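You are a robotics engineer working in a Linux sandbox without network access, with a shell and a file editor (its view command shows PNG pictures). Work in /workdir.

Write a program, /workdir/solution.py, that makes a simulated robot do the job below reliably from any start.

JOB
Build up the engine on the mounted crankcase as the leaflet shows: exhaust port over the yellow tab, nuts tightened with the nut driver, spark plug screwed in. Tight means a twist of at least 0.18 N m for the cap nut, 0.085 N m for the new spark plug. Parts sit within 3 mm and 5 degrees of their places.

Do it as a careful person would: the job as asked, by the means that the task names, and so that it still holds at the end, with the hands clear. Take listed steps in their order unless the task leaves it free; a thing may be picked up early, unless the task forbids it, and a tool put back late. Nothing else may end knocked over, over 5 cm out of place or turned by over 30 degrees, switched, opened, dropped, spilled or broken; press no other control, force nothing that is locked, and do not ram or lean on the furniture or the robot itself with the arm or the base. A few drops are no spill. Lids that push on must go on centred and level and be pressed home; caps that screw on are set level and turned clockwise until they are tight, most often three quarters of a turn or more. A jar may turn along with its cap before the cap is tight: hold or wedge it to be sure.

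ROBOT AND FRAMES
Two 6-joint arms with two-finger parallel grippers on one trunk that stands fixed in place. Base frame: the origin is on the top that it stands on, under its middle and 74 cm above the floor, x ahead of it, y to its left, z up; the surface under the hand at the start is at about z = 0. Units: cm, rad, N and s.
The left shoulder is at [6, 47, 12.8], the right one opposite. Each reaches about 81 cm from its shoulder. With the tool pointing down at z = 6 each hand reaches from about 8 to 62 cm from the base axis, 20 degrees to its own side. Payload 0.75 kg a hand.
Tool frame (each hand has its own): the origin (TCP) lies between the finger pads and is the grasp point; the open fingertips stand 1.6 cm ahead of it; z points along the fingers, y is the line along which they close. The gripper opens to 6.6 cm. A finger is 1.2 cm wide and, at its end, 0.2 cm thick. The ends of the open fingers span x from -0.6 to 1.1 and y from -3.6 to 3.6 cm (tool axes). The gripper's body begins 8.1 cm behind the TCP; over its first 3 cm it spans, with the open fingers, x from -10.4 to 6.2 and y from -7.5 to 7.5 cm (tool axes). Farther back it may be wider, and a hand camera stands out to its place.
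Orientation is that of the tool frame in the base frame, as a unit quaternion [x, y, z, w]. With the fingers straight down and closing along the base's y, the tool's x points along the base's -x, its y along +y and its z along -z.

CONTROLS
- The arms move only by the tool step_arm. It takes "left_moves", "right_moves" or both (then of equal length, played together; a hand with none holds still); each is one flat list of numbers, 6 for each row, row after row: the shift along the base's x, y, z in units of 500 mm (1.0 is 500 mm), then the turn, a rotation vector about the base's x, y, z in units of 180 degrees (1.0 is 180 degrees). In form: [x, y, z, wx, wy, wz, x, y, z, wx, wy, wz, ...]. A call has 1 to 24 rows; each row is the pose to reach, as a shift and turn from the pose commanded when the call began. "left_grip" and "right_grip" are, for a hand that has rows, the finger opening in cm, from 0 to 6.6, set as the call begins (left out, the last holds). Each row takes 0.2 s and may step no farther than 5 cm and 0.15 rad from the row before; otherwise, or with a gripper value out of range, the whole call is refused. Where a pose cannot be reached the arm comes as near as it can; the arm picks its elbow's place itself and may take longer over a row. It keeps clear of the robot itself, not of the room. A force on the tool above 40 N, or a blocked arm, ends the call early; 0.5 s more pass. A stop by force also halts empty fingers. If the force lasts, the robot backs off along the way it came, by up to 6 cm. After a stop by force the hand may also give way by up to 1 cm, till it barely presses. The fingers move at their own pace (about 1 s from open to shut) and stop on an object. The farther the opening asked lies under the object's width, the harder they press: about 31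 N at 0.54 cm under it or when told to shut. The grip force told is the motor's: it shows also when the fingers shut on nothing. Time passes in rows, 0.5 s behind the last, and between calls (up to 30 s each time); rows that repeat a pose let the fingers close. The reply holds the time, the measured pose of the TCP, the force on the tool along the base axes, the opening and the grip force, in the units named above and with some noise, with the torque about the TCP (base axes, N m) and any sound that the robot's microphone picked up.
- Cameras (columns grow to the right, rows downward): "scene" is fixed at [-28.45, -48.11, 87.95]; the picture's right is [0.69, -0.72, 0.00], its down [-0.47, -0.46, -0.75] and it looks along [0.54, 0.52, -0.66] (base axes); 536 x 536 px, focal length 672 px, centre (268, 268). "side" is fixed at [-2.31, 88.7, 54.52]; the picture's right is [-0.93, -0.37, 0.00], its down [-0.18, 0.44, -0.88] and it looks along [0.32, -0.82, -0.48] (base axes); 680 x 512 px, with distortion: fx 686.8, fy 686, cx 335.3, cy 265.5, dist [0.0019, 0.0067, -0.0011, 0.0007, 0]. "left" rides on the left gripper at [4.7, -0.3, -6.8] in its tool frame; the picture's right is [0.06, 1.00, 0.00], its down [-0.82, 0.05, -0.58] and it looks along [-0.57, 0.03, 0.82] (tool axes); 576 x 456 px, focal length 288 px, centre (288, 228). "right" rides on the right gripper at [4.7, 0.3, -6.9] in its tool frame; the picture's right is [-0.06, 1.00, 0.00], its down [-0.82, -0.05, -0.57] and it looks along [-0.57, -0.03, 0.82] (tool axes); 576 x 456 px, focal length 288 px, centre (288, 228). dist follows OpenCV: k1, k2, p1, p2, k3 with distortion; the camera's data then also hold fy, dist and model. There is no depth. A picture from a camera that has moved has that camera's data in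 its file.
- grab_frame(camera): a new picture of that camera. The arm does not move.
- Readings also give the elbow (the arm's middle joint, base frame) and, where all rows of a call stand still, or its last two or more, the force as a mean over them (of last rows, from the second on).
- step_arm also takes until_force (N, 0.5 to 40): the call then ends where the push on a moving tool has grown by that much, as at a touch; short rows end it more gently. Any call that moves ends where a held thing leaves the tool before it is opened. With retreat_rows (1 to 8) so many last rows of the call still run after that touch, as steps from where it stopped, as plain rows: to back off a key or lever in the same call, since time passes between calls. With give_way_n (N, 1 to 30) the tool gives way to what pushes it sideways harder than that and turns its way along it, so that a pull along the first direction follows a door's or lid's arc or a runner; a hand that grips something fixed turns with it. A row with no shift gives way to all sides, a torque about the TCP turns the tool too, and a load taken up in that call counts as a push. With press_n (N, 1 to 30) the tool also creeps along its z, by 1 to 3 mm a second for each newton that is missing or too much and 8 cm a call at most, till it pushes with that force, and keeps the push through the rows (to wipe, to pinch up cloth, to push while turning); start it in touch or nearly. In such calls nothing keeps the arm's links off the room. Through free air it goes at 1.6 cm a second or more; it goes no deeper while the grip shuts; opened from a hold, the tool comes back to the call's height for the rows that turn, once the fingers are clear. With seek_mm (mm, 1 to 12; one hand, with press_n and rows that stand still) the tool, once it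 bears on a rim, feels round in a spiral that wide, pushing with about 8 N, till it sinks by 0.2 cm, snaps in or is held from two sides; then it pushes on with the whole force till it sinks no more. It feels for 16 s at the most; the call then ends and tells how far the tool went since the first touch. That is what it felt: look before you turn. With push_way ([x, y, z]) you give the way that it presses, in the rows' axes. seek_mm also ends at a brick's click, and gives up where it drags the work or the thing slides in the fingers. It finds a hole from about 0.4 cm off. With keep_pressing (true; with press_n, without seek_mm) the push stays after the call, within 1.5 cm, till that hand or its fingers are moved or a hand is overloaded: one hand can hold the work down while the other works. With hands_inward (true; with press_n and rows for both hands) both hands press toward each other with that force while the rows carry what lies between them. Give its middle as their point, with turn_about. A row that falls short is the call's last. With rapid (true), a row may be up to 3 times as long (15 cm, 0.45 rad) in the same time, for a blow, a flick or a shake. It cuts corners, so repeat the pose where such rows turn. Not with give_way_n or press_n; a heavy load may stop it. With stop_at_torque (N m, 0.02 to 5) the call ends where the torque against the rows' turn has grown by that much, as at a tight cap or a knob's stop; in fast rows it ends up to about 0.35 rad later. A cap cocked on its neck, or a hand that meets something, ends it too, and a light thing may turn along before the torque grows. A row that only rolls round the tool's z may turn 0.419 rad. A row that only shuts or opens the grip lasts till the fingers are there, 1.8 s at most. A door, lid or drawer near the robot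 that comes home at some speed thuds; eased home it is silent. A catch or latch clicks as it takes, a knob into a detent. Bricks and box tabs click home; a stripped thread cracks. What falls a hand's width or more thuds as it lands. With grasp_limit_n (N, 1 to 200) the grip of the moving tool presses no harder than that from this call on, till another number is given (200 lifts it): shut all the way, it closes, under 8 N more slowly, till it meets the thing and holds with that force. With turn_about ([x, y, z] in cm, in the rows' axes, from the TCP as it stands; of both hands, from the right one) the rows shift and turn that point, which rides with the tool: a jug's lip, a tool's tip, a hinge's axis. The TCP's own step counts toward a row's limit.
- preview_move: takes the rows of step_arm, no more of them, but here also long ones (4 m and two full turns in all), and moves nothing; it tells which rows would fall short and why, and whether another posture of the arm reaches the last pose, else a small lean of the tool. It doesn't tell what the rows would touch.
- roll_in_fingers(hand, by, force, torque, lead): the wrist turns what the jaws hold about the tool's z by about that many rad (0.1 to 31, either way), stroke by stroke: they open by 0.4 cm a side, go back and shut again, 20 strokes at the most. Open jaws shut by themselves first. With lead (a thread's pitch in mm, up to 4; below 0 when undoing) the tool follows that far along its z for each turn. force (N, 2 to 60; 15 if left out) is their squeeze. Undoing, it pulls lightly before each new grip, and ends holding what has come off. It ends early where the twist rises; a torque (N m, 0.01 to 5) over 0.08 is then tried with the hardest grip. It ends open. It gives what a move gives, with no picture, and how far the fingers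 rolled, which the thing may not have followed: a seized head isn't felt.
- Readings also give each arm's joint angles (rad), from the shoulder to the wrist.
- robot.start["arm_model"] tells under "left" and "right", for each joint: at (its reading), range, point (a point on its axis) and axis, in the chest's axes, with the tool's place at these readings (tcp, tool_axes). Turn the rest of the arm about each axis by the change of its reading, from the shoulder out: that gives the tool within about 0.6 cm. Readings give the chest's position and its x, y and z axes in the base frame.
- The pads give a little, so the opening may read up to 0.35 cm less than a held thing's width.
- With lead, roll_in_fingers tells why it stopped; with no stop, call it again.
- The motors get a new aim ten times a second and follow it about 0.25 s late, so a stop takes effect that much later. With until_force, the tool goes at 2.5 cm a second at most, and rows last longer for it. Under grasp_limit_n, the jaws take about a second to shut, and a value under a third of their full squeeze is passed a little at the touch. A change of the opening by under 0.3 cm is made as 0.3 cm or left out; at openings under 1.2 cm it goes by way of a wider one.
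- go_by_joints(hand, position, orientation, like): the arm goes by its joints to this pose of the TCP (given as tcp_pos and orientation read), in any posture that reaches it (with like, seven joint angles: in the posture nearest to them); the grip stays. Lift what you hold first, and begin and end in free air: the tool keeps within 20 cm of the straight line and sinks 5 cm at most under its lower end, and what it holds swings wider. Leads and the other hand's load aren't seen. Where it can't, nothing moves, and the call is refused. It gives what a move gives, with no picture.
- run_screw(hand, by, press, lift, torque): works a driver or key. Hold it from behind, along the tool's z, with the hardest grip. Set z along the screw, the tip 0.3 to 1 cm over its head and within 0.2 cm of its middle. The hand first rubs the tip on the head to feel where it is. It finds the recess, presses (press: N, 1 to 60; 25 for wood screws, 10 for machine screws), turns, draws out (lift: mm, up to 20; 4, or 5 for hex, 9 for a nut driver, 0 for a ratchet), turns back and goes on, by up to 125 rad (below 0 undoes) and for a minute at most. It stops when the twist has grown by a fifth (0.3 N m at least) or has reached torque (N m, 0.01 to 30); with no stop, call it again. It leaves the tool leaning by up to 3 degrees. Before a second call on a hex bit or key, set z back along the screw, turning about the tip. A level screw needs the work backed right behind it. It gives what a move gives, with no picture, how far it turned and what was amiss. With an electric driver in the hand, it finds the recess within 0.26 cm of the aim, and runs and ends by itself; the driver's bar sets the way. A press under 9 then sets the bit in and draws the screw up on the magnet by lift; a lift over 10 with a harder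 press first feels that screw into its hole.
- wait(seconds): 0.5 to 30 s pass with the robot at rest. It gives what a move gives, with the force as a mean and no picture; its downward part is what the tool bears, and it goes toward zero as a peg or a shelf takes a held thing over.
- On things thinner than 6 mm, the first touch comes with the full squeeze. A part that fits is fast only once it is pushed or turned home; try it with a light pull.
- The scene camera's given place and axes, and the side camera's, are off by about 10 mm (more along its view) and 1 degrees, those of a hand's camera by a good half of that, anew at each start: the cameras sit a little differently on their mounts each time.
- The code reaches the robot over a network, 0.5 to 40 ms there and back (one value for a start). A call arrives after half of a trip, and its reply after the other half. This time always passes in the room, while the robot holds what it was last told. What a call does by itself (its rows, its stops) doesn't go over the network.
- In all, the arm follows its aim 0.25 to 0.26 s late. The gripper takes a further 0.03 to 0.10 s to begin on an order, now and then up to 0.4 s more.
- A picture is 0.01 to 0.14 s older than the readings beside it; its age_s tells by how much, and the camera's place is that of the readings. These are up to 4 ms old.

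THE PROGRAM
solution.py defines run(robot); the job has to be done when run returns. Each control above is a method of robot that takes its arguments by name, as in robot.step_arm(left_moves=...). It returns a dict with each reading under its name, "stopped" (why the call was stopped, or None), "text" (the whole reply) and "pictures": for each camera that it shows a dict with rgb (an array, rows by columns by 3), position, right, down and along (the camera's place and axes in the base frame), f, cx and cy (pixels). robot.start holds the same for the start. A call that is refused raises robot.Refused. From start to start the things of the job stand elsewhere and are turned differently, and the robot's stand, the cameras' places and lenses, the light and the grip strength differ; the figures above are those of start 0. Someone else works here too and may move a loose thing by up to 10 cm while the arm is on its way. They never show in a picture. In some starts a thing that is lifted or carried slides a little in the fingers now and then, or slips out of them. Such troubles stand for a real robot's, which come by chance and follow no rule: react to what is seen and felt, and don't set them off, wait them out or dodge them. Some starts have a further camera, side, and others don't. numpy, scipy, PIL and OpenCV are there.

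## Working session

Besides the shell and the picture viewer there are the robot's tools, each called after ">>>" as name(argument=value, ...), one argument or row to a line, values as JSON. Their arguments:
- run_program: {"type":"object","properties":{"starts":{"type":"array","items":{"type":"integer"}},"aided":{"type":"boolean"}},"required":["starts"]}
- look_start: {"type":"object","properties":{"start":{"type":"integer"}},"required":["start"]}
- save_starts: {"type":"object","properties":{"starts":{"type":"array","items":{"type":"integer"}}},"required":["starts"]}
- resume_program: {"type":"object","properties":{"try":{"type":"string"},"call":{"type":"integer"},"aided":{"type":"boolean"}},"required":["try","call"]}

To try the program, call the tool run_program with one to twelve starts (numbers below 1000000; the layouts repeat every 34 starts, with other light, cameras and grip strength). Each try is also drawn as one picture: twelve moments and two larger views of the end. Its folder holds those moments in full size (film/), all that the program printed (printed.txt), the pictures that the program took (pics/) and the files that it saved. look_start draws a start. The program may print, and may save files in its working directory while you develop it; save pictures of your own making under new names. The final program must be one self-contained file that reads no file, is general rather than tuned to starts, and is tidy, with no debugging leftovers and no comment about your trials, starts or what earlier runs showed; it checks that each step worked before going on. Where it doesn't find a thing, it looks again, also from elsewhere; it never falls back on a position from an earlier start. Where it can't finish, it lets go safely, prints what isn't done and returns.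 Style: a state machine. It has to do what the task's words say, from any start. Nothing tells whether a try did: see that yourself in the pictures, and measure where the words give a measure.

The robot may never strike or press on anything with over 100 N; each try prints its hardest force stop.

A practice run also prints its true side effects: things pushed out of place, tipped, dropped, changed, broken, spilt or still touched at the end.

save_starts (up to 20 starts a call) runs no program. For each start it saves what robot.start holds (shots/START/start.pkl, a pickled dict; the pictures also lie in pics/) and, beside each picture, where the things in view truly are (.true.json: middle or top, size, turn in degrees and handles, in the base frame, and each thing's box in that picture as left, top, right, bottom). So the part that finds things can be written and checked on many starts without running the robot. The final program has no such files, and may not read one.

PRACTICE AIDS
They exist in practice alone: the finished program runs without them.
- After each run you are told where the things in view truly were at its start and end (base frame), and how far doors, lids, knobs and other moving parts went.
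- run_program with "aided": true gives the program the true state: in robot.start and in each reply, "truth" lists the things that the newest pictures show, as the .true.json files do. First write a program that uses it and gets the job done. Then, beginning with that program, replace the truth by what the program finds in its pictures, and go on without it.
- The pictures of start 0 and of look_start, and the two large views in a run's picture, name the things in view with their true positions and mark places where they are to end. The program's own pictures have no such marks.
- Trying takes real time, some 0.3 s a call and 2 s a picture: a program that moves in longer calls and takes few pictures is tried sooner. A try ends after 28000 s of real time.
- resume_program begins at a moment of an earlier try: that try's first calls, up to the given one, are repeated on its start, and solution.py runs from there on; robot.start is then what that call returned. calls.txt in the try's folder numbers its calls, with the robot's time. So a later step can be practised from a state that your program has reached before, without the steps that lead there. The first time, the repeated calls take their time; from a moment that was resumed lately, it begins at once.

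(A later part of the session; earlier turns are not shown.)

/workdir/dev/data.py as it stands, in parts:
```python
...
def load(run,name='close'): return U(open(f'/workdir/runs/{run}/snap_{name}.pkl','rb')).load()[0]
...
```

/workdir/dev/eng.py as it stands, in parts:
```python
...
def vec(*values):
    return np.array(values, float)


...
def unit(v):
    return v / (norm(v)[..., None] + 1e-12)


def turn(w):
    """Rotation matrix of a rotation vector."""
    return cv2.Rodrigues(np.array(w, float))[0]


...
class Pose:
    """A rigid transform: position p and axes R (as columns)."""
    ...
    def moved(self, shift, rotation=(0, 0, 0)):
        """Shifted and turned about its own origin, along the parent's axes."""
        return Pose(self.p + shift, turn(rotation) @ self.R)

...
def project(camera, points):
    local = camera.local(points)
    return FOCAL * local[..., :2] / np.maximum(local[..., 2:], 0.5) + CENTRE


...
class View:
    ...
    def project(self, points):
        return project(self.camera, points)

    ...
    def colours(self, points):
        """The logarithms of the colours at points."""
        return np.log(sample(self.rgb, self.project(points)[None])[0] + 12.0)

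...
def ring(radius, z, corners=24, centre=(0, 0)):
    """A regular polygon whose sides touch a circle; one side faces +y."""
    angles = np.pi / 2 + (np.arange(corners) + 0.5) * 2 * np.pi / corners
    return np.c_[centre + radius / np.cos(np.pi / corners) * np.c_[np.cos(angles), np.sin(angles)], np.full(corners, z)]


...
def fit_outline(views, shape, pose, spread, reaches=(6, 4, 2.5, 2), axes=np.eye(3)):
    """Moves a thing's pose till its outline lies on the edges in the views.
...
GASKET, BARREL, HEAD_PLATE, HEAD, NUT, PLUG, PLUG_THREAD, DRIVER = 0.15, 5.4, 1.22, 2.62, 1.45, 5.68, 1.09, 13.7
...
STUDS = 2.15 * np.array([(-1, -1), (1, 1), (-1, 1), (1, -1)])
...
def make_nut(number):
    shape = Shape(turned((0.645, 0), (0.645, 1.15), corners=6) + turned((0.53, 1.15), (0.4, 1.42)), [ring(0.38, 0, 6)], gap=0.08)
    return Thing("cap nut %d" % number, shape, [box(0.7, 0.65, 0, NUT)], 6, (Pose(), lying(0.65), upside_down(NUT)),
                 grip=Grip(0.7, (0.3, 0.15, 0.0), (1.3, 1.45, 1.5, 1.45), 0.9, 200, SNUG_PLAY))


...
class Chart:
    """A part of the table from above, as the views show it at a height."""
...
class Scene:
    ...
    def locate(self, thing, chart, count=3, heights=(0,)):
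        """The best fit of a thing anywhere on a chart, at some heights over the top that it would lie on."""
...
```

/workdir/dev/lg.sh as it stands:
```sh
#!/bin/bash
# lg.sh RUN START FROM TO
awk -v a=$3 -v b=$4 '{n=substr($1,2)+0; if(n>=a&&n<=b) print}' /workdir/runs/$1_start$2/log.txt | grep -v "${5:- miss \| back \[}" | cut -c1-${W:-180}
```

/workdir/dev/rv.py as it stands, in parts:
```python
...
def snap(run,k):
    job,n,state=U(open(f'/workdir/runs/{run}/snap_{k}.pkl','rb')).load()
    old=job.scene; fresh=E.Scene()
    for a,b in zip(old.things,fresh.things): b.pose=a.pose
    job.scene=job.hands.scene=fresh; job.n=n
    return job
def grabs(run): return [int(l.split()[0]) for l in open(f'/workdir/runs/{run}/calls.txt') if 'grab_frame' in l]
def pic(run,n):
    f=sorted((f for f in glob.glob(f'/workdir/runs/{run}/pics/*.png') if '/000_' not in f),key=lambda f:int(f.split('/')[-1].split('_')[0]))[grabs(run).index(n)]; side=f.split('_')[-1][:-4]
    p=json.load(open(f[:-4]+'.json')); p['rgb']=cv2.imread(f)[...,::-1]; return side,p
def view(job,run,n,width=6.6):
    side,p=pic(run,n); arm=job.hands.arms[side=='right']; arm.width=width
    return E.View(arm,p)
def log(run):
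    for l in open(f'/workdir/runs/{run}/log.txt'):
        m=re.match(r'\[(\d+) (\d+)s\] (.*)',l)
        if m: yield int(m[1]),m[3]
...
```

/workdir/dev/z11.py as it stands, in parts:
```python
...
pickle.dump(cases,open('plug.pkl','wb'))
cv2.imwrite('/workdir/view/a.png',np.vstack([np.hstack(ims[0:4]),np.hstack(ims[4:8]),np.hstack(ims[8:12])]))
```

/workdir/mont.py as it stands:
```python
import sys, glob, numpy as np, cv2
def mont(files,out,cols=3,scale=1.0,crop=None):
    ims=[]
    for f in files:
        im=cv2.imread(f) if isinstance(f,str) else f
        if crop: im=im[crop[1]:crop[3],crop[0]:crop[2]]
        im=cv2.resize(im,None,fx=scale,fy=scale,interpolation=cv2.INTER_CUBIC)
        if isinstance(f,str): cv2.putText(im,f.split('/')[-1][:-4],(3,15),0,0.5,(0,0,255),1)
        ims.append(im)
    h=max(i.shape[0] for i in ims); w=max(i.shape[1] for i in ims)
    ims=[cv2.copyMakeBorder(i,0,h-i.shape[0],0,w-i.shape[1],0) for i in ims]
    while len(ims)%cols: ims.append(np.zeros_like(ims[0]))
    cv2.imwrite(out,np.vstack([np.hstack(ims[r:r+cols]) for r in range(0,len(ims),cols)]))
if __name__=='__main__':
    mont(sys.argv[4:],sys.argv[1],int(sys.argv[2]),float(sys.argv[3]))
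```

View /workdir/runs/025_start195/film.png

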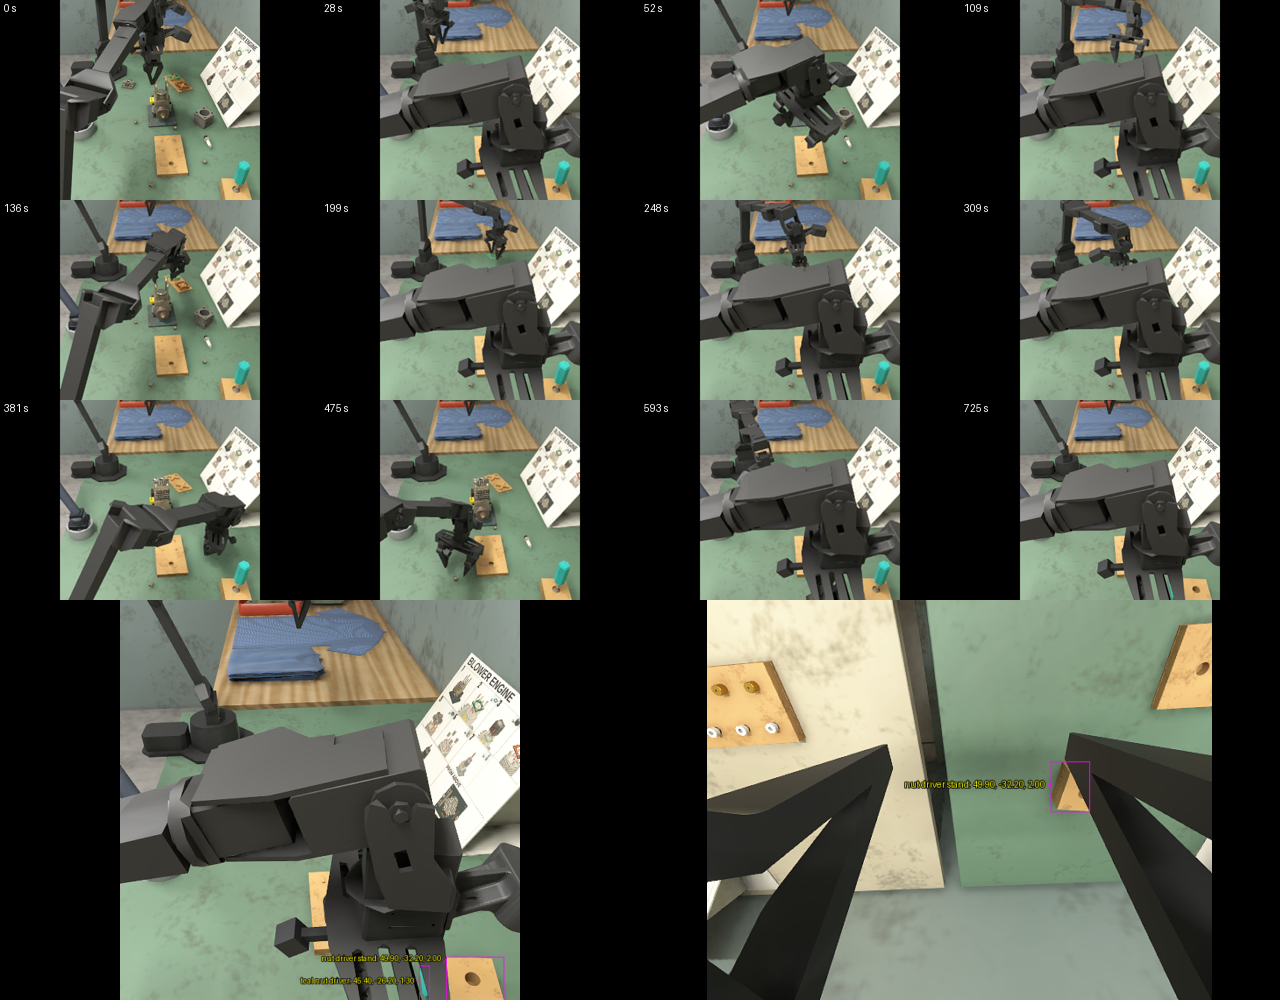

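```bash
cd /workdir/dev; cat > a1.py <<'E'
from rv import *
run=sys.argv[1]; ns=[int(a) for a in sys.argv[2:]]
ims=[pic(run,n)[1]['rgb'][...,::-1].copy() for n in ns]
for im,n in zip(ims,ns): cv2.putText(im,str(n),(5,25),0,.8,(0,0,255),2)
while len(ims)%3: ims.append(0*ims[0])
cv2.imwrite('/workdir/view/a.png',np.vstack([np.hstack(ims[k:k+3]) for k in range(0,len(ims),3)]))
E
python3 a1.py 025_start195 411 413 415; cd ..; W=200 dev/lg.sh 025 200 246 420 " miss \|anchor\| look"
```

```text
[246 420s] confirm cap nut 1 0.777 148.374 tint 0.0 [0.04 0.03 0.09] [0.43 0.16 0.16]
[246 420s] == decide start cap nut 1
[246 420s] off seat [0.04 0.03 0.09] [ 0.17  0.36 -0.25]
[246 420s] == advance start cap nut 1
[246 420s] SNAP 5 call 246 real 797
[246 420s] == find start cap nut 2
[252 430s] located cap nut 2 0.63 0.704
[259 443s] end 244.244 0.283 0.014
[259 443s] end 308.396 0.018 0.062
[259 443s] confirm cap nut 2 0.627 470.892 tint 0.0 [-0.01  0.   -0.01] [0.28 0.32 0.17]
[259 443s] == decide start cap nut 2
[259 443s] off seat [ 11.52 -37.65 -16.81] [44.07 79.91  2.43]
[259 443s] == take start cap nut 2
[259 443s] plan right 6.443 1.5 1.21 tilts 46.211 44.962 True
[262 452s] confirm cap nut 2 0.716 135.374 tint 0.0 [0.04 0.   0.01] [ 0.11  0.08 -0.82]
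[267 458s] gripped 1.39 1.5 [0.08 0.02 0.11] [ 0.4 -1.1  4.8]
[268 460s]   > step_arm {} | stopped in row 4 (right hand): the held thing left the tool; the commanded pose is now the measured one | stopped in row 4 (right hand): the held thing left the tool; the 
[268 460s] TROUBLE the right hand was stopped on its way up
[268 460s] == recover start cap nut 2
[272 464s] == find start cap nut 2
[278 473s] located cap nut 2 0.186 0.258
[278 473s] == search start cap nut 2
[285 489s] located peg board 1.088 0.871
[285 489s] located driver stand 1.063 0.869
[285 489s] lead 0.773 [ 37.6  -44.23   0.  ]
[285 489s] lead 0.492 [ 30.28 -42.19   1.6 ]
[285 489s] lead 0.24 [ 32.44 -55.15   0.  ]
[290 499s] located cap nut 2 0.46 0.544
[290 499s] end 106.029 0.492 0.0
[290 499s] end 106.353 0.0 0.474
[290 499s] confirm cap nut 2 0.601 215.617 tint 0.0 [ 0.03 -0.04 -0.01] [ 0.24 -0.3   0.26]
[290 499s] == decide start cap nut 2
[290 499s] off seat [ 14.1  -38.09 -17.37] [ 0.47 -0.72  1.84]
[290 499s] == take start cap nut 2
[290 499s] plan right 0.877 1.3 0.0 tilts 1.17 0.324 True
[294 511s] confirm cap nut 2 0.341 64.773 tint 0.0 [-0.17 -0.05 -0.  ] [ 0.08 -0.05 -0.26]
[297 515s] gripped 1.22 1.3 [0.02 0.02 0.01] [-0.2  1.3  7.5]
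[299 516s] in hand [0.08 0.   0.  ] [0.   0.56 0.02] 0.462 39.743 1.22
[299 516s] == put start cap nut 2
[299 516s] carry 0.695
[302 523s] in hand [-0.15 -0.   -0.  ] [-0.03 -0.6  -0.01] 0.702 63.902 1.22
[302 523s] head [-0.03  0.12 -0.01] -0.249 0.879 151.251
[302 523s] stud [-0.02 -0.05 -0.  ] 0.602 30.12
[307 528s] probe [ 0.04 -0.05  0.23] asked -0.1 [ 1.5  5.5 14.7]
[309 532s] entered [0.16 0.   0.25] [-1.  -2.6  4.6]
[310 533s] pulled 0.4 0.181 [-3.1 -9.  -4.4] 1.22
[311 534s] pulled 0.8 0.711 [-2.1 -5.7 -6.6] 1.22
[312 536s] carry 0.741
[315 540s] in hand [ 0.04  0.   -0.  ] [ 0.03 -0.64 -0.01] 0.671 60.414 1.22
[315 540s] head [-0.05  0.12 -0.04] -0.406 0.702 139.048
[315 540s] stud [-0.03 -0.01  0.  ] 0.622 23.0
[319 544s] probe [ 0.01 -0.03  0.41] asked -0.1 [ 3.1 10.2 12.4]
[321 547s] entered [-0.    0.07  0.42] [-3.4 -7.5  0.4]
[322 548s] pulled 0.4 0.361 [-1.5 -2.8  0.7] 1.22
[323 550s] carry 0.775
[325 552s] in hand [-0. -0. -0.] [-0.   -0.24 -0.  ] 0.698 62.791 1.22
[325 552s] head [-0.03  0.11 -0.05] -0.332 0.747 168.826
[325 552s] stud [-0.01 -0.01 -0.  ] 0.511 17.388
[331 558s] probe [-0.02 -0.01  0.65] asked -0.1 [ 3.8 11.1 10.4]
[333 561s] entered [-0.05  0.02  0.63] [ -5.  -11.4  -1. ]
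[334 562s] pulled 0.4 0.272 [-4.4 -8.9 -3.7] 1.22
[335 564s] carry 0.782
[339 572s] in hand [-0.36 -0.   -0.12] [ -0.04 -30.04  -0.08] 0.632 51.82 1.22
[339 572s] head [-0.02  0.07 -0.04] -0.221 0.739 166.211
[339 572s] stud [0.03 0.02 0.  ] 0.814 35.007
[345 578s] probe [0.04 0.09 0.64] asked -0.1 [ 6.7  6.1 19.4]
[347 582s] entered [-0.06 -0.04  0.68] [6.9 9.5 4.7]
[348 582s] pulled 0.4 0.485 [-0.6 -0.8 -7. ] 1.22
[349 584s] TROUBLE the cap nut 2 does not go into its place
[349 584s] == recover start cap nut 2
[352 586s] in hand [-0.01  0.01 -0.  ] [ 0.01  0.48 -0.05] 0.696 57.105 1.22
[352 586s] == set_down start cap nut 2
[352 586s] == put start cap nut 2
[352 586s] carry 0.781
[355 590s] in hand [ 0.01 -0.01  0.  ] [-0.01  0.29 -0.08] 0.758 61.415 1.22
[358 594s] probe [0.04 0.11 0.42] asked -0.15 [ 2.2 -0.5 10. ]
[359 595s] probe [0.06 0.16 0.42] asked -0.15 [-2.6 -2.2 11.5]
[360 596s] carry 0.785
[362 597s] in hand [ 0.43 -0.01  0.1 ] [-0.02 25.03 -0.01] 0.613 54.543 1.22
[366 602s] probe [0.08 0.1  0.37] asked -0.15 [ 5.2  7.5 14.7]
[367 603s] probe [0.07 0.16 0.35] asked -0.15 [ 1.5  0.8 12.8]
[367 603s] released [0.07 0.16 0.35]
[369 606s] == find start cap nut 2
[374 618s] located cap nut 2 0.485 0.576
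[374 618s] end 88.696 0.696 0.0
[374 618s] end 96.727 0.0 0.268
[374 618s] confirm cap nut 2 0.544 194.629 tint 0.0 [ 0.01  0.02 -0.04] [ 0.16 -0.22 -2.64]
[374 618s] == decide start cap nut 2
[374 618s] off seat [ 12.28   6.14 -17.46] [ 0.06 -0.47 -4.19]
[374 618s] == take start cap nut 2
[374 618s] plan right 1.088 1.3 0.0 tilts 0.745 0.324 True
[379 637s] confirm cap nut 2 0.671 128.17 tint 0.0 [-0.19 -0.06  0.  ] [-0.19  0.41  3.01]
[382 642s] gripped 1.22 1.3 [ 0.   -0.    0.13] [3.  3.3 8.1]
[384 643s] in hand [-0.05  0.    0.  ] [ 0.01 -0.58 -0.01] 0.698 63.515 1.22
[384 643s] == put start cap nut 2
[384 643s] carry 0.747
[387 647s] in hand [-0.18  0.01 -0.02] [-0.01 -8.15  0.04] 0.736 67.016 1.22
[387 647s] head [-0.03  0.11 -0.01] -0.429 0.709 138.288
[387 647s] stud [ 0.06 -0.03 -0.  ] 0.83 44.016
[390 650s] probe [-0.05 -0.03  0.17] asked -0.1 [ 4.4 15.4  5.6]
[392 653s] entered [-0.01  0.03  0.16] [ -6.1 -13.2  -0.9]
[393 654s] pulled 0.4 0.282 [ -5.3 -13.3  -5.9] 1.22
[394 656s] carry 0.886
[397 661s] in hand [-0.35  0.   -0.16] [ -0.   -23.45  -0.04] 0.667 56.67 1.22
[397 661s] head [-0.11  0.12 -0.05] -0.148 0.574 53.362
[397 661s] stud [ 0.    0.01 -0.  ] 0.4 14.809
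[403 667s] probe [0.08 0.05 0.2 ] asked -0.1 [-0.6  2.1  8.9]
[405 670s] entered [0.   0.05 0.2 ] [ -0.6 -10.4   0.5]
[406 671s] pulled 0.4 0.213 [-1.6 -8.7 -4.5] 1.22
[407 672s] pulled 0.8 0.759 [ 0.9 -0.5 -6.2] 1.22
[408 674s] carry 1.545
[413 686s] in hand [-0.   -0.01 -0.  ] [-0.01 -0.26 -0.02] 0.646 54.948 1.22
[413 686s] head [-0.02  0.07 -0.01] -0.394 0.877 75.46
[413 686s] stud [0. 0. 0.] 0.0 0.0
```

View /workdir/view/a.png

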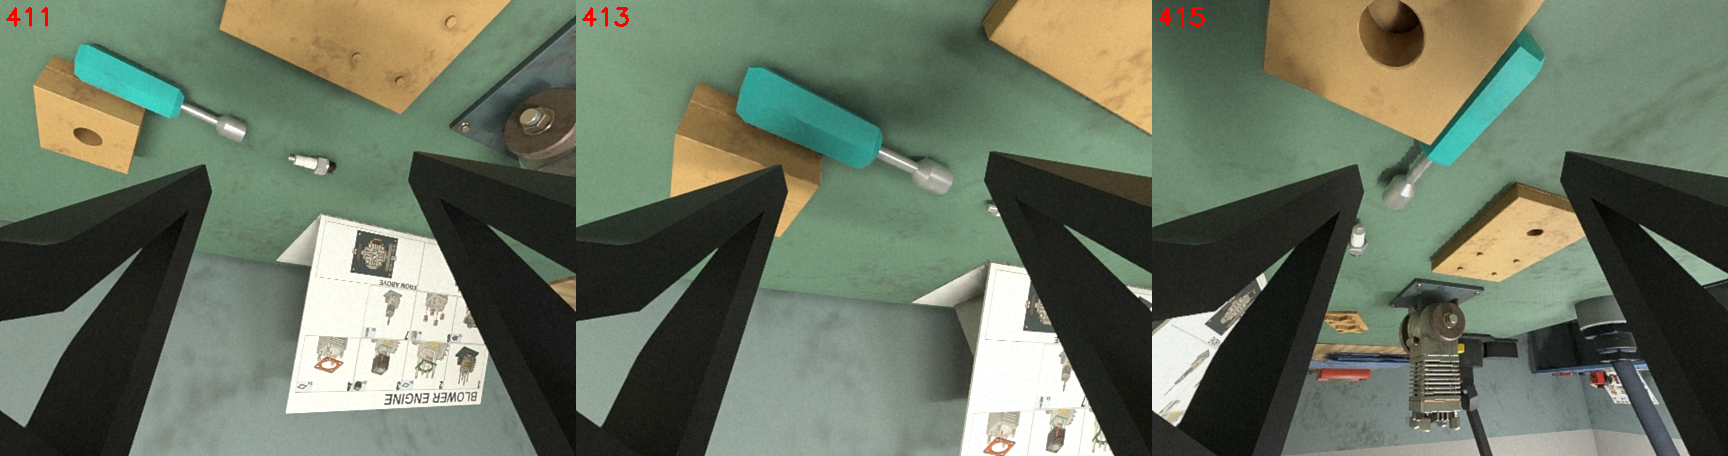

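```bash
cd /workdir/dev; cat > a2.py <<'E'
from rv import *
run='025_start200'; job=snap(run,5); G=grabs(run); ims=[]
print([n for n in G if 246<n<390])
for lo,hi,p in ((247,263,(36.4,-43.9,.7)),(286,295,(37.9,-44.1,.7)),(370,380,None)):
    row=[]
    for n in G:
        if lo<n<hi:
            v=view(job,run,n)
            if p is None: p=job.scene.crankcase.pose(np.r_[STUDS[1],.7])+vec(12.28,6.14,0)
            c=v.project(np.array(p)); half=30; s=300/2/half; M=np.array([[s,0,s*(half-c[0])],[0,s,s*(half-c[1])]])
            im=cv2.warpAffine(v.rgb[...,::-1],M,(300,300),flags=cv2.INTER_CUBIC); cv2.putText(im,str(n),(5,25),0,.8,(0,0,255),2); row.append(im)
    ims.append(np.hstack((row+[0*row[0]]*6)[:6]))
cv2.imwrite('/workdir/view/a.png',np.vstack(ims))
E
python3 a2.py; cd ..; W=200 dev/lg.sh 025 200 420 650 " miss \|anchor\| look" | grep "end \|TROUBLE\|plan \|located"
```

```text
[249, 252, 255, 259, 262, 275, 278, 280, 282, 285, 287, 290, 294, 299, 302, 315, 325, 339, 352, 355, 362, 372, 374, 379, 384, 387]
[441 717s] TROUBLE the cap nut 2 does not go into its place
[492 774s] TROUBLE the cap nut 2 does not go into its place
[508 799s] located cap nut 2 0.506 0.591
[508 799s] end 107.012 0.753 0.0
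[508 799s] end 102.857 0.0 0.206
[508 799s] plan right 0.891 1.3 0.0 tilts 0.393 0.324 True
[571 886s] TROUBLE the cap nut 2 does not go into its place
[625 947s] TROUBLE the cap nut 2 does not go into its place
[643 977s] located cap nut 2 0.504 0.583
[643 977s] end 133.295 0.75 0.0
[643 977s] end 98.867 0.0 0.198
[643 977s] TROUBLE no hand can take the cap nut 2 as it lies
```

View /workdir/view/a.png

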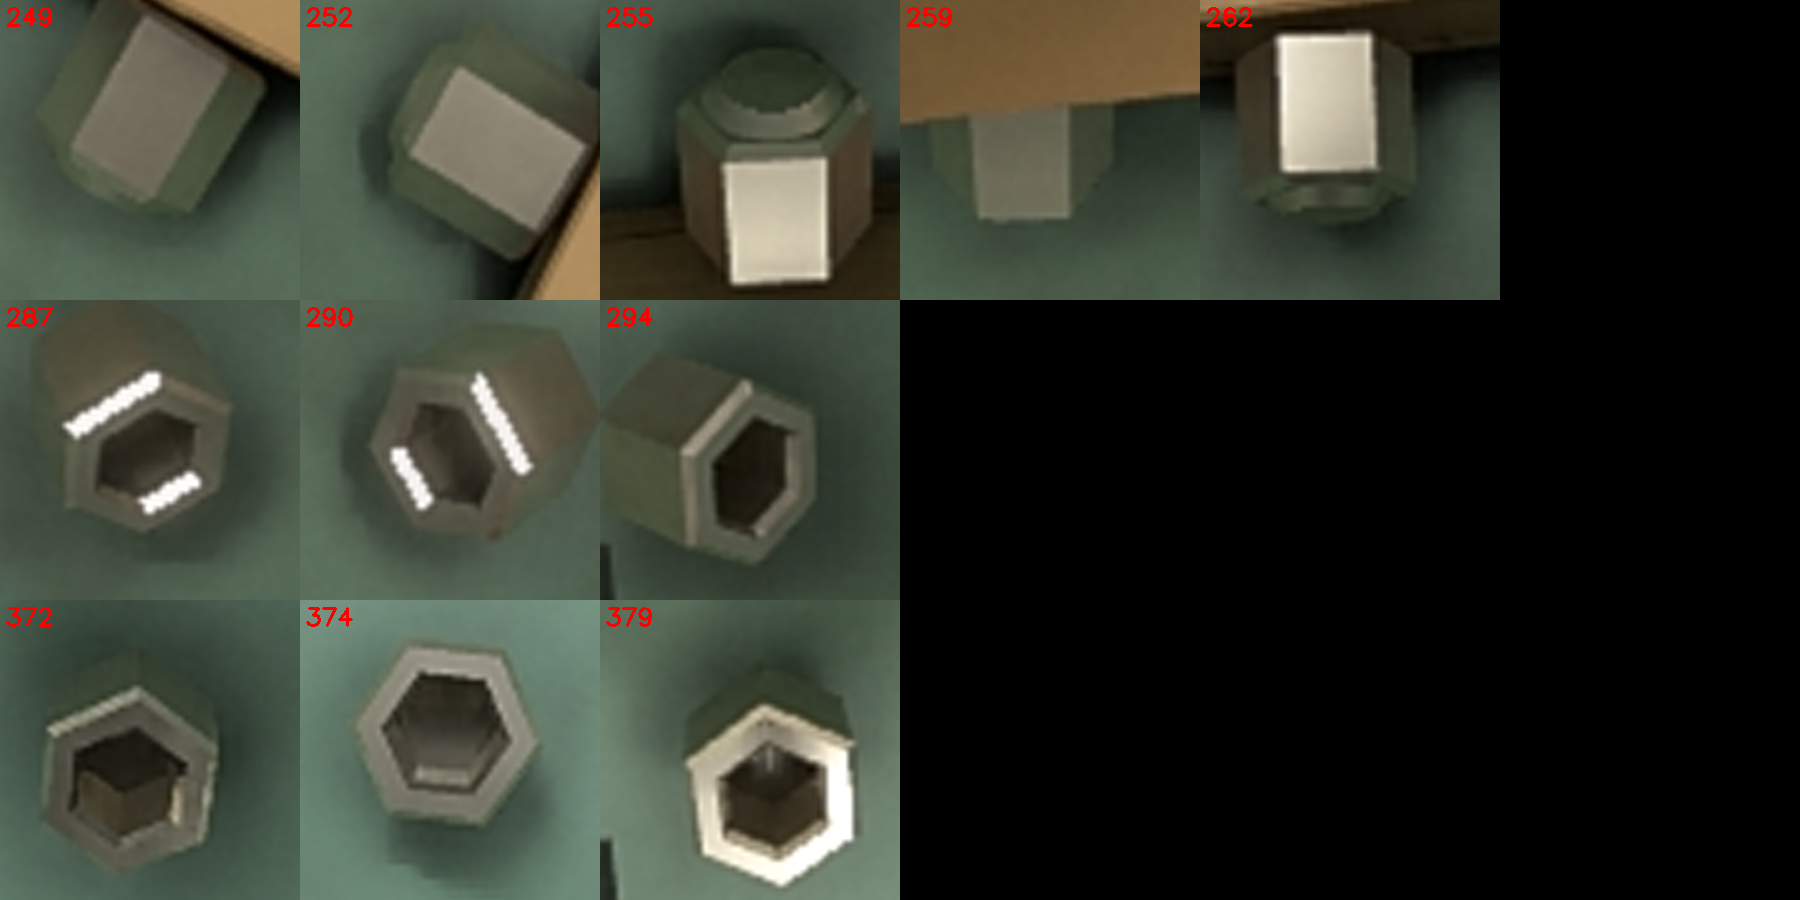

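```bash
cd /workdir/dev; grep -l xnut *.py; cat x1.py | head -50; cat x2.py | head -40; ls -la xnut.pkl; cd ..; grep -h -A1 "\] end " runs/024*/log.txt runs/025*/log.txt | grep "\] end" | awk '{print $4,$5,$6}' | paste - - | awk '{printf "%s | ", $0; if(NR%3==0) print ""}'
```

```text
w9.py
y2.py
from rv import *
ims=[]
for run,ns in(('020_start29',(352,392,433)),('020_start24',(166,168,172))):
    for n in ns: ims.append(pic(run,n)[1]['rgb'][...,::-1])
cv2.imwrite('/workdir/view/a.png',np.vstack([np.hstack(ims[:3]),np.hstack(ims[3:])]))
from rv import *
run='020_start19'; ims=[]
for n in(713,716,739,742,786,800): ims.append(pic(run,n)[1]['rgb'][...,::-1])
cv2.imwrite('/workdir/view/a.png',np.vstack([np.hstack(ims[:3]),np.hstack(ims[3:])]))
-rw-r--r-- 1 agent agent 66731 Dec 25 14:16 xnut.pkl
267.384 0.0 0.086	134.071 0.16 0.0 | 93.717 0.328 0.0	127.342 0.0 0.263 | 164.13 0.0 0.296	105.891 0.343 0.0 | 
227.327 0.0 0.215	126.047 0.254 0.0 | 266.394 0.0 0.264	120.775 0.313 0.0 | 154.605 0.0 0.21	79.909 0.251 0.0 | 
324.9 0.479 0.104	292.959 0.22 0.386 | 163.475 0.0 0.128	86.713 0.138 0.0 | 157.565 0.361 0.0	179.826 0.0 0.312 | 
185.371 0.0 0.221	84.802 0.466 0.0 | 281.249 0.0 0.166	164.121 0.178 0.0 | 307.767 0.0 0.23	213.037 0.318 0.0 | 
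242.706 0.0 0.298	136.313 0.365 0.0 | 221.025 0.0 0.23	153.779 0.449 0.0 | 123.195 0.397 0.0	225.265 0.0 0.353 | 
231.043 0.0 0.177	127.292 0.288 0.0 | 148.216 0.0 0.088	81.027 0.175 0.0 | 153.728 0.0 0.077	94.718 0.188 0.0 | 
249.089 0.0 0.247	99.096 0.4 0.0 | 191.027 0.0 0.226	124.644 0.301 0.0 | 265.799 0.015 0.091	226.233 0.237 0.013 | 
193.369 0.0 0.363	95.586 0.398 0.0 | 151.552 0.0 0.24	112.549 0.551 0.0 | 124.328 0.557 0.0	105.62 0.0 0.28 | 
150.048 0.0 0.318	72.827 0.338 0.0 | 154.322 0.0 0.222	108.514 0.412 0.0 | 140.975 0.0 0.355	67.33 0.384 0.0 | 
210.818 0.0 0.234	103.757 0.453 0.0 | 128.033 0.0 0.335	57.787 0.41 0.0 | 113.417 0.0 0.217	121.58 0.344 0.0 | 
209.866 0.0 0.246	124.644 0.253 0.0 | 358.112 1.175 0.056	279.479 0.371 0.283 | 413.611 1.152 0.069	298.876 0.36 0.423 | 
404.766 0.645 0.065	346.207 0.187 0.407 | 404.824 0.926 0.063	320.471 0.32 0.461 | 160.415 0.0 0.269	67.79 0.309 0.0 | 
181.068 0.108 0.0	164.315 0.0 0.111 | 171.776 0.0 0.306	82.147 0.31 0.0 | 89.797 0.0 0.259	35.832 0.444 0.0 | 
188.998 1.214 0.0	108.385 0.0 0.288 | 365.536 0.711 0.063	299.44 0.19 0.389 | 160.904 0.0 0.318	76.297 0.488 0.0 | 
158.983 0.0 0.284	92.115 0.376 0.0 | 205.512 0.0 0.184	54.743 0.639 0.0 | 188.769 0.0 0.172	129.524 0.316 0.0 | 
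214.957 0.0 0.233	164.735 0.282 0.0 | 170.064 0.0 0.271	80.66 0.275 0.0 | 186.877 0.0 0.068	96.937 0.354 0.0 | 
142.464 0.37 0.0	153.98 0.0 0.28 | 215.867 0.0 0.268	116.774 0.313 0.0 | 182.556 0.0 0.244	122.763 0.292 0.0 | 
170.365 0.0 0.187	100.437 0.276 0.0 | 176.277 0.0 0.251	129.075 0.285 0.0 | 115.864 0.0 0.246	75.359 0.292 0.0 | 
231.366 0.0 0.154	184.394 0.281 0.0 | 274.131 0.0 0.178	200.017 0.387 0.0 | 188.558 0.0 0.191	115.872 0.311 0.0 | 
197.43 0.0 0.265	80.23 0.408 0.0 | 270.992 0.0 0.27	170.264 0.295 0.0 | 213.542 0.0 0.214	107.207 0.392 0.0 | 
128.801 0.0 0.295	92.133 0.419 0.0 | 143.013 0.49 0.0	210.513 0.0 0.267 | 142.108 0.0 0.359	52.887 0.446 0.0 | 
167.433 0.0 0.071	59.494 0.538 0.0 | 143.891 0.0 0.265	73.655 0.369 0.0 | 163.418 0.0 0.363	79.334 0.339 0.0 | 
131.749 0.0 0.335	78.81 0.466 0.0 | 213.045 0.0 0.163	103.164 0.212 0.0 | 167.204 0.0 0.312	81.352 0.38 0.0 | 
169.497 0.0 0.304	68.158 0.287 0.0 | 186.057 0.0 0.125	53.215 0.14 0.0 | 243.924 0.0 0.093	114.39 0.217 0.0 | 
239.635 0.0 0.132	152.973 0.26 0.0 | 247.901 0.0 0.313	193.882 0.346 0.0 | 137.972 0.0 0.275	54.393 0.382 0.0 | 
183.505 0.0 0.227	109.336 0.384 0.0 | 178.561 0.0 0.184	91.175 0.341 0.0 | 263.116 0.0 0.209	172.453 0.37 0.0 | 
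182.516 0.0 0.245	92.483 0.315 0.0 | 244.261 0.0 0.288	93.52 0.39 0.0 | 137.217 0.0 0.257	65.579 0.26 0.0 | 
119.418 0.0 0.289	76.435 0.342 0.0 | 203.295 0.0 0.191	85.285 0.492 0.0 | 179.276 0.0 0.37	69.967 0.38 0.0 | 
196.433 0.0 0.292	68.458 0.378 0.0 | 216.729 0.0 0.211	94.195 0.247 0.0 | 195.092 0.0 0.267	65.877 0.285 0.0 | 
328.824 0.799 0.043	242.23 0.392 0.497 | 192.197 0.0 0.266	120.532 0.265 0.0 | 255.72 0.0 0.222	100.893 0.302 0.0 | 
247.168 0.0 0.078	103.861 0.206 0.0 | 293.051 0.018 0.048	249.411 0.33 0.008 | 221.501 0.0 0.295	169.973 0.343 0.0 | 
165.77 0.0 0.306	121.141 0.347 0.0 | 86.061 0.0 0.25	80.591 0.294 0.0 | 137.78 0.0 0.32	51.716 0.372 0.0 | 
244.244 0.283 0.014	308.396 0.018 0.062 | 106.029 0.492 0.0	106.353 0.0 0.474 | 88.696 0.696 0.0	96.727 0.0 0.268 | 
107.012 0.753 0.0	102.857 0.0 0.206 | 133.295 0.75 0.0	98.867 0.0 0.198 | 180.132 1.263 0.0	86.403 0.0 0.266 | 
490.996 0.38 0.081	376.821 0.264 0.34 | 212.608 0.0 0.138	145.315 0.247 0.0 | 236.988 0.0 0.173	131.535 0.254 0.0 | 
235.682 0.0 0.106	92.099 0.507 0.0 | 
```

```bash
cd /workdir/dev; cat > a3.py <<'E'
from rv import *
cases=[]
for d in sorted(glob.glob('/workdir/runs/024*')+glob.glob('/workdir/runs/025*'))[int(sys.argv[1])::2]:
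    run=d.split('/')[-1]; job=snap(run,4); sc=job.scene; L=list(log(run)); G=grabs(run)
    for i,(n,t) in enumerate(L):
        if t.startswith('end ') and not L[i-1][1].startswith('end '):
            m=[m for m,s in L[:i] if s.startswith('located cap')][-1]
            ns=[g for g in G if g<=m][-2:]+[g for g in G if m<g<=n]
            vs=[view(job,run,g) for g in ns]
            A=[np.eye(3)-np.outer(r,r) for r in (v.camera.R@unit(vec(0,-.3,1)) for v in vs[:2])]
            p=np.mean([v.camera.p+v.camera.R@vec(0,-.3,1)*(v.camera.p[2]-1)/-(v.camera.R@vec(0,-.3,1))[2] for v in vs[:2]],0)
            f=sc.locate(sc.nuts[0],Chart(vs[:2],p[:2]-2.6,p[:2]+2.6,.05),2)
            if f is None or f.share<.4: print('miss',run,n); continue
            h=[m for m,s in L[i+3:] if s.startswith('confirm cap')]
            for v in vs: v.arm=None
            cases.append(dict(run=run,n=n,views=vs,pose=f.pose,share=f.share))
pickle.dump(cases,open('nuts%s.pkl'%sys.argv[1],'wb')); print(len(cases))
E
export OMP_NUM_THREADS=1; (timeout 560 python3 a3.py 0 &  timeout 560 python3 a3.py 1; wait)
cat > a4.py <<'E'
from rv import *
cases=sorted(pickle.load(open('nuts0.pkl','rb'))+pickle.load(open('nuts1.pkl','rb')),key=lambda c:(c['run'],c['n']))
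ims=[]
for i,c in enumerate(cases):
    row=[]
    for v in c['views'][:2]:
        x=v.project(c['pose'](.7*Z)); half=30; s=80/2/half; M=np.array([[s,0,s*(half-x[0])],[0,s,s*(half-x[1])]])
        row.append(cv2.warpAffine(v.rgb[...,::-1],M,(80,80),flags=cv2.INTER_CUBIC))
    im=np.hstack(row); cv2.putText(im,'%d %s'%(i,'UDL'[0 if c['pose'].R[2,2]>.7 else 1 if c['pose'].R[2,2]<-.7 else 2]),(2,12),0,.45,(0,0,255),1); ims.append(im)
while len(ims)%10: ims.append(0*ims[0])
cv2.imwrite('/workdir/view/a.png',np.vstack([np.hstack(ims[k:k+10]) for k in range(0,len(ims),10)]))
pickle.dump(cases,open('nuts.pkl','wb'))
E
python3 a4.py
```

```text
53
53
```

View /workdir/view/a.png

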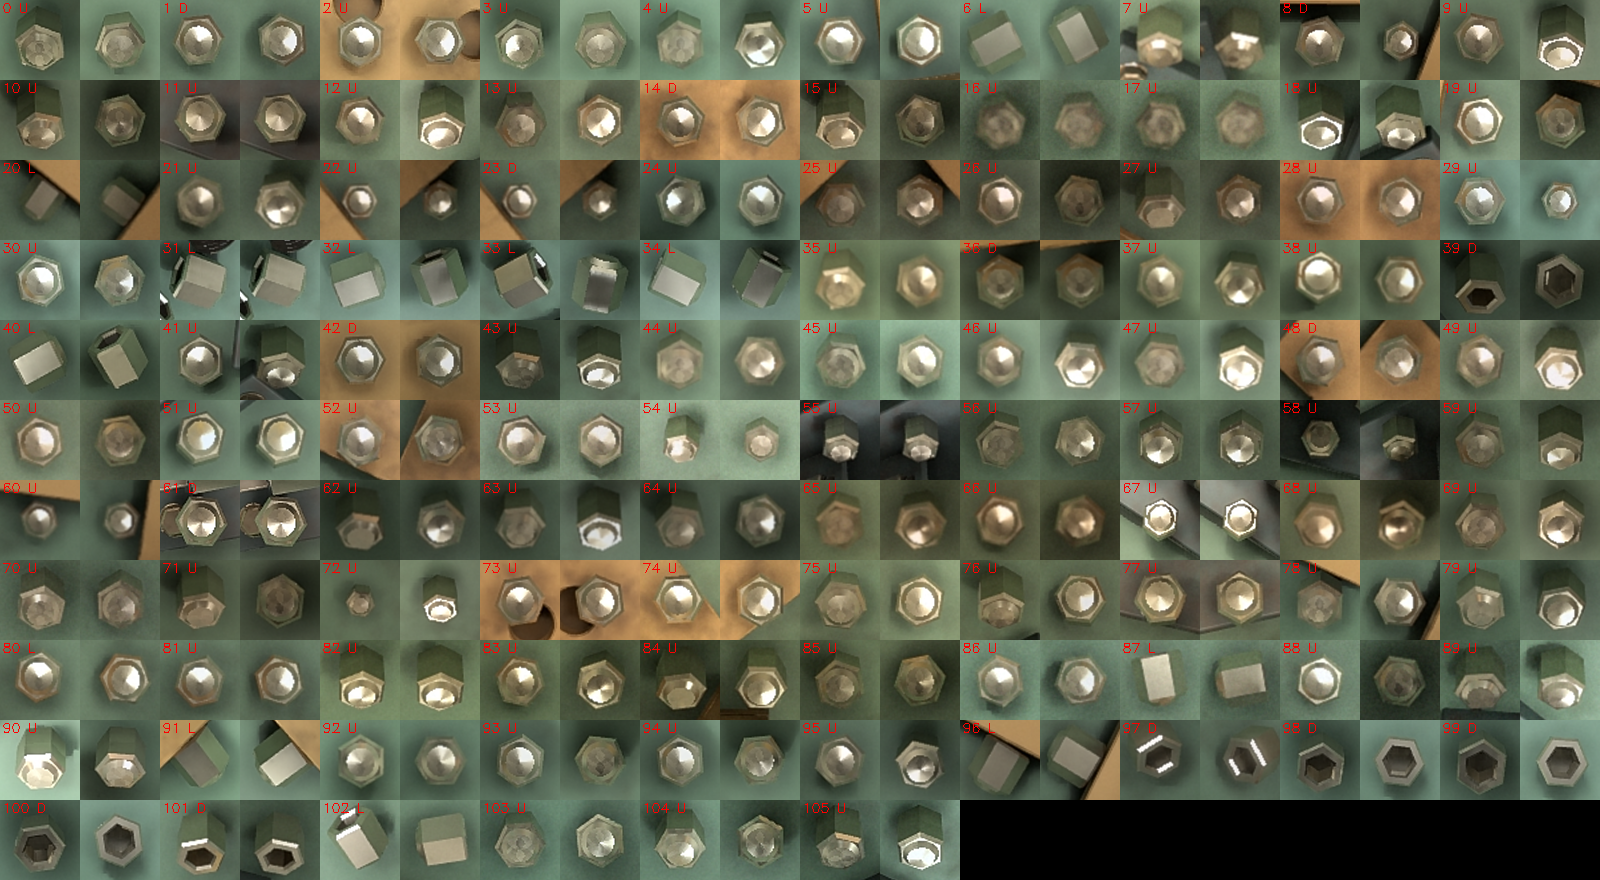

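```bash
cd /workdir/dev; cat > a5.py <<'E'
from rv import *
cases=pickle.load(open('nuts.pkl','rb')); nut=make_nut(1)
def dark(pose,views):
    middle, rim = pose(np.r_[ring(0.1, 0.02, 6), ring(0.24, 0.02, 12)]), pose(ring(0.53, 0.02, 18))
    return [float(np.median(v.colours(rim).mean(1))-np.median(v.colours(middle).mean(1))) for v in views if -unit(v.camera.p-pose.p)@pose.R[:,2]>.35]
for i,c in enumerate(cases):
    P=c['pose']; vs=c['views']
    along, spread = P.R[:, 2] * (1, 1, 0), vec(0.15, 0.15, 0.05, 0.01, 0.01, 0.1)
    fits = [max((fit_outline(vs, nut.shape, pose.moved(shift * along), spread, (5, 3, 2)) for shift in (-0.3, 0, 0.3)),
                key=lambda fit: fit.merit) for pose in (P, P @ Pose(NUT * Z, turn(np.pi * Y)))]
    fits.sort(key=lambda f:-f.pose.R[2,2] if abs(f.pose.R[2,2])>.7 else -f.merit)
    print(i,c['run'][-3:],c['n'],'L' if abs(P.R[2,2])<.7 else 'S','%.2f'%np.log(fits[0].merit/fits[1].merit),'%.2f %.2f'%(fits[0].share,fits[1].share),np.array(dark(fits[0].pose,vs)),np.array(dark(fits[1].pose,vs)),np.array(dark(fits[0].pose@Pose(NUT * Z, turn(np.pi * Y)),vs)))
E
python3 a5.py
```

```text
0 136 222 S 0.69 0.79 0.62 [] [-0.02 -0.17] [-0.07 -0.12]
1 136 260 S 0.29 0.59 0.58 [] [-0.19 -0.24] [-0.15 -0.28]
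2 136 291 S 0.42 0.70 0.65 [] [-0.05 -0.2 ] [-0.03 -0.21]
3 136 322 S 0.59 0.73 0.60 [] [-0.1  -0.18] [-0.1  -0.12]
4 137 227 S 0.78 0.81 0.61 [] [-0.11 -0.15] [-0.09 -0.12]
5 137 268 S 0.67 0.66 0.53 [] [-0.19 -0.19] [-0.14 -0.17]
6 137 313 L 0.10 0.65 0.63 [0.54] [-0.1] [0.14]
7 137 349 S 0.64 0.63 0.49 [] [ 0.   -0.05] [-0.   -0.06]
8 138 222 S 0.15 0.71 0.75 [] [-0.2  -0.25] [-0.13 -0.29]
9 138 257 S 0.78 0.68 0.51 [] [-0.05 -0.5 ] [-0.04 -0.48]
10 138 291 S 0.53 0.84 0.71 [] [-0.1  -0.15] [-0.15 -0.22]
11 138 324 S 0.36 0.85 0.78 [] [-0.23 -0.19] [-0.16 -0.15]
12 139 305 S 0.58 0.81 0.67 [] [-0.2  -0.41] [-0.19 -0.4 ]
13 139 338 S 0.36 0.74 0.72 [] [-0.26 -0.43] [-0.23 -0.46]
14 139 370 S 0.32 0.76 0.75 [] [-0.08 -0.38] [-0.06 -0.4 ]
15 139 408 S 0.60 0.83 0.65 [] [-0.26 -0.15] [-0.25 -0.19]
16 141 334 S 0.57 0.58 0.49 [] [-0.21 -0.16] [-0.13 -0.16]
17 141 362 S 0.47 0.60 0.52 [] [-0.12 -0.21] [-0.1  -0.18]
18 141 394 S 0.90 0.80 0.53 [] [-0.33 -0.42] [-0.35 -0.5 ]
19 141 423 S 0.41 0.74 0.69 [] [-0.21 -0.1 ] [-0.22 -0.12]
20 144 213 L 0.16 0.59 0.54 [-0.01] [-0.19] [0.12]
21 144 249 S 0.71 0.71 0.56 [] [-0.09 -0.27] [-0.08 -0.27]
22 144 281 S 0.29 0.65 0.64 [] [-0.26 -0.34] [-0.04 -0.26]
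23 144 296 S -0.16 0.52 0.67 [] [-0.16 -0.39] [-0.08 -0.36]
24 144 328 S 0.69 0.71 0.65 [] [-0.1  -0.18] [-0.08 -0.17]
25 148 346 S 0.36 0.64 0.60 [] [-0.21 -0.24] [-0.2  -0.23]
26 148 378 S 0.73 0.69 0.56 [] [-0.2  -0.13] [-0.17 -0.08]
27 148 409 S 0.70 0.75 0.59 [] [-0.37 -0.34] [-0.38 -0.33]
28 148 443 S 0.79 0.70 0.57 [] [-0.21 -0.3 ] [-0.23 -0.32]
29 150 207 S -0.06 0.57 0.67 [] [-0.14 -0.21] [-0.16 -0.22]
30 150 238 S 0.51 0.76 0.70 [] [-0.06 -0.2 ] [-0.07 -0.2 ]
31 150 280 L 0.28 0.70 0.61 [1.1] [-0.37] [-0.04]
32 150 315 L 0.33 0.74 0.62 [1.22] [-0.26] [0.06]
33 150 395 L 0.17 0.73 0.67 [0.61] [-0.08] [0.15]
34 150 428 L 0.25 0.72 0.65 [0.97] [-0.17] [0.01]
35 154 209 S 0.83 0.68 0.51 [] [-0.06 -0.18] [-0.07 -0.17]
36 154 240 S -0.11 0.64 0.76 [] [-0.08 -0.13] [-0.07 -0.12]
37 154 276 S 0.74 0.66 0.50 [] [-0.18 -0.16] [-0.18 -0.15]
38 154 308 S 0.54 0.47 0.41 [] [-0.23 -0.33] [-0.2  -0.26]
39 159 239 S -0.56 0.54 0.79 [] [1.25 0.62] [1.21 0.62]
40 159 273 L 0.21 0.71 0.63 [0.72 0.72] [-0.21] [0.01]
41 159 312 S 0.77 0.69 0.53 [] [-0.13 -0.43] [-0.02 -0.35]
42 159 344 S 0.43 0.65 0.65 [] [-0.08 -0.17] [-0.1  -0.22]
43 159 379 S 1.33 0.71 0.39 [] [-0.09 -0.75] [-0.11 -0.74]
44 165 207 S 0.36 0.73 0.69 [] [-0.19 -0.3 ] [-0.13 -0.27]
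45 165 241 S 0.26 0.75 0.74 [] [ 0.02 -0.24] [ 0.02 -0.19]
46 165 274 S 0.78 0.67 0.51 [] [-0.09 -0.14] [-0.14 -0.21]
47 165 303 S 0.67 0.66 0.52 [] [-0.2  -0.38] [-0.11 -0.3 ]
48 167 194 S 0.16 0.68 0.72 [] [-0.15 -0.31] [-0.16 -0.31]
49 167 230 S 0.62 0.76 0.60 [] [-0.11 -0.4 ] [-0.11 -0.38]
50 167 267 S 0.39 0.71 0.66 [] [-0.2  -0.04] [-0.23 -0.07]
51 167 302 S 0.57 0.67 0.57 [] [-0.15 -0.19] [-0.09 -0.14]
52 174 197 S 0.32 0.70 0.68 [] [-0.12 -0.18] [-0.08 -0.19]
53 174 246 S 0.43 0.67 0.65 [] [-0.16 -0.21] [-0.14 -0.19]
54 174 278 S 0.26 0.77 0.74 [] [-0.34 -0.21] [-0.23 -0.2 ]
55 174 310 S 0.31 0.81 0.76 [] [-0.31 -0.28] [-0.48 -0.54]
56 176 251 S 0.48 0.68 0.60 [] [-0.05 -0.19] [-0.06 -0.2 ]
57 176 282 S 0.90 0.72 0.51 [] [-0.46 -0.29] [-0.5  -0.37]
58 176 319 S 0.47 0.80 0.69 [] [ 0.05 -0.12] [ 0.12 -0.27]
59 176 351 S 0.69 0.73 0.57 [] [-0.2  -0.38] [-0.19 -0.33]
60 177 230 S 0.31 0.58 0.57 [] [-0.24 -0.24] [-0.23 -0.26]
61 177 264 S 0.48 0.78 0.69 [] [-0.48 -0.47] [-0.46 -0.39]
62 177 300 S 1.01 0.58 0.39 [] [-0.39 -0.48] [-0.38 -0.46]
63 177 331 S 1.06 0.64 0.41 [] [-0.28 -0.59] [-0.26 -0.58]
64 177 374 S 0.67 0.65 0.53 [] [-0.17 -0.18] [-0.19 -0.14]
65 179 249 S 0.73 0.62 0.48 [] [-0.16  0.09] [-0.17 -0.06]
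66 179 282 S 0.45 0.58 0.53 [] [-0.13 -0.36] [-0.13 -0.37]
67 179 310 S 0.73 0.72 0.58 [] [-0.01 -0.07] [-0.07 -0.07]
68 179 412 S 0.73 0.65 0.50 [] [-0.27 -0.09] [-0.29 -0.06]
69 180 222 S 0.87 0.64 0.46 [] [-0.15 -0.1 ] [-0.15 -0.17]
70 180 247 S 1.26 0.69 0.41 [] [ 0.04 -0.08] [-0.03 -0.12]
71 180 284 S 0.74 0.79 0.62 [] [-0.26 -0.05] [-0.28 -0.06]
72 180 313 S 0.44 0.75 0.66 [] [-0.18 -0.29] [-0.16 -0.52]
73 180 343 S 0.26 0.87 0.87 [] [-0.11 -0.16] [-0.11 -0.16]
74 181 221 S 0.91 0.66 0.45 [] [-0.1 -0.2] [-0.09 -0.2 ]
75 181 250 S 0.51 0.69 0.61 [] [-0.14 -0.25] [-0.07 -0.17]
76 181 286 S 0.66 0.67 0.53 [] [-0.11 -0.26] [-0.1  -0.16]
77 181 326 S 0.42 0.80 0.73 [] [-0.27 -0.19] [-0.25 -0.12]
78 183 235 S 0.68 0.70 0.58 [] [-0.15 -0.08] [-0.15 -0.08]
79 183 270 S 0.97 0.76 0.51 [] [-0.07 -0.29] [-0.07 -0.29]
80 183 299 L 0.42 0.48 0.40 [] [] []
81 183 333 S 0.41 0.56 0.52 [] [-0.2  -0.15] [-0.2  -0.13]
82 194 239 S 0.90 0.75 0.53 [] [-0.56 -0.57] [-0.57 -0.59]
83 194 272 S 0.92 0.68 0.48 [] [-0.08 -0.08] [-0.08 -0.17]
84 194 307 S 1.04 0.68 0.44 [] [-0.35 -0.37] [-0.37 -0.33]
85 194 339 S 0.83 0.76 0.60 [] [-0.13 -0.18] [-0.15 -0.17]
86 195 216 S 0.86 0.66 0.51 [] [-0.12 -0.16] [-0.11 -0.14]
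87 195 262 L 0.30 0.67 0.57 [0.83] [-0.47] [0.09]
88 195 285 S 0.46 0.71 0.63 [] [-0.05 -0.06] [-0.13 -0.1 ]
89 195 321 S 0.93 0.79 0.53 [] [-0.03 -0.19] [-0.09 -0.18]
90 195 351 S 0.86 0.77 0.54 [] [-0.2  -0.18] [-0.23 -0.22]
91 197 215 L 0.16 0.62 0.57 [0.01] [-0.05] [0.08]
92 197 249 S 0.27 0.83 0.84 [] [-0.19 -0.23] [-0.19 -0.21]
93 197 284 S 0.33 0.74 0.74 [] [-0.14 -0.03] [-0.13 -0.04]
94 197 314 S 0.07 0.54 0.61 [] [-0.1  -0.17] [-0.09 -0.18]
95 200 216 S 0.99 0.63 0.41 [] [-0.1  0. ] [-0.1  -0.07]
96 200 259 L 0.23 0.64 0.57 [0.] [-0.28] [0.1]
97 200 290 S -0.01 0.52 0.59 [] [0.19 0.15] [0.17 0.17]
98 200 374 S 0.07 0.52 0.57 [] [0.67 0.67] [0.59 0.51]
99 200 508 S -0.05 0.50 0.60 [] [0.69 0.77] [0.64 0.69]
100 200 643 S -0.21 0.50 0.62 [] [0.65 0.71] [0.58 0.66]
101 202 269 S -0.72 0.46 0.71 [] [1.15 1.17] [1.08 1.14]
102 202 305 L 0.27 0.81 0.71 [0.16 0.37] [-0.24] [0.17]
103 202 337 S 0.40 0.75 0.70 [] [-0.09 -0.25] [-0.08 -0.27]
104 202 370 S 0.59 0.79 0.66 [] [-0.16 -0.13] [-0.21 -0.12]
105 202 405 S 0.94 0.78 0.53 [] [-0.25 -0.63] [-0.21 -0.63]
```

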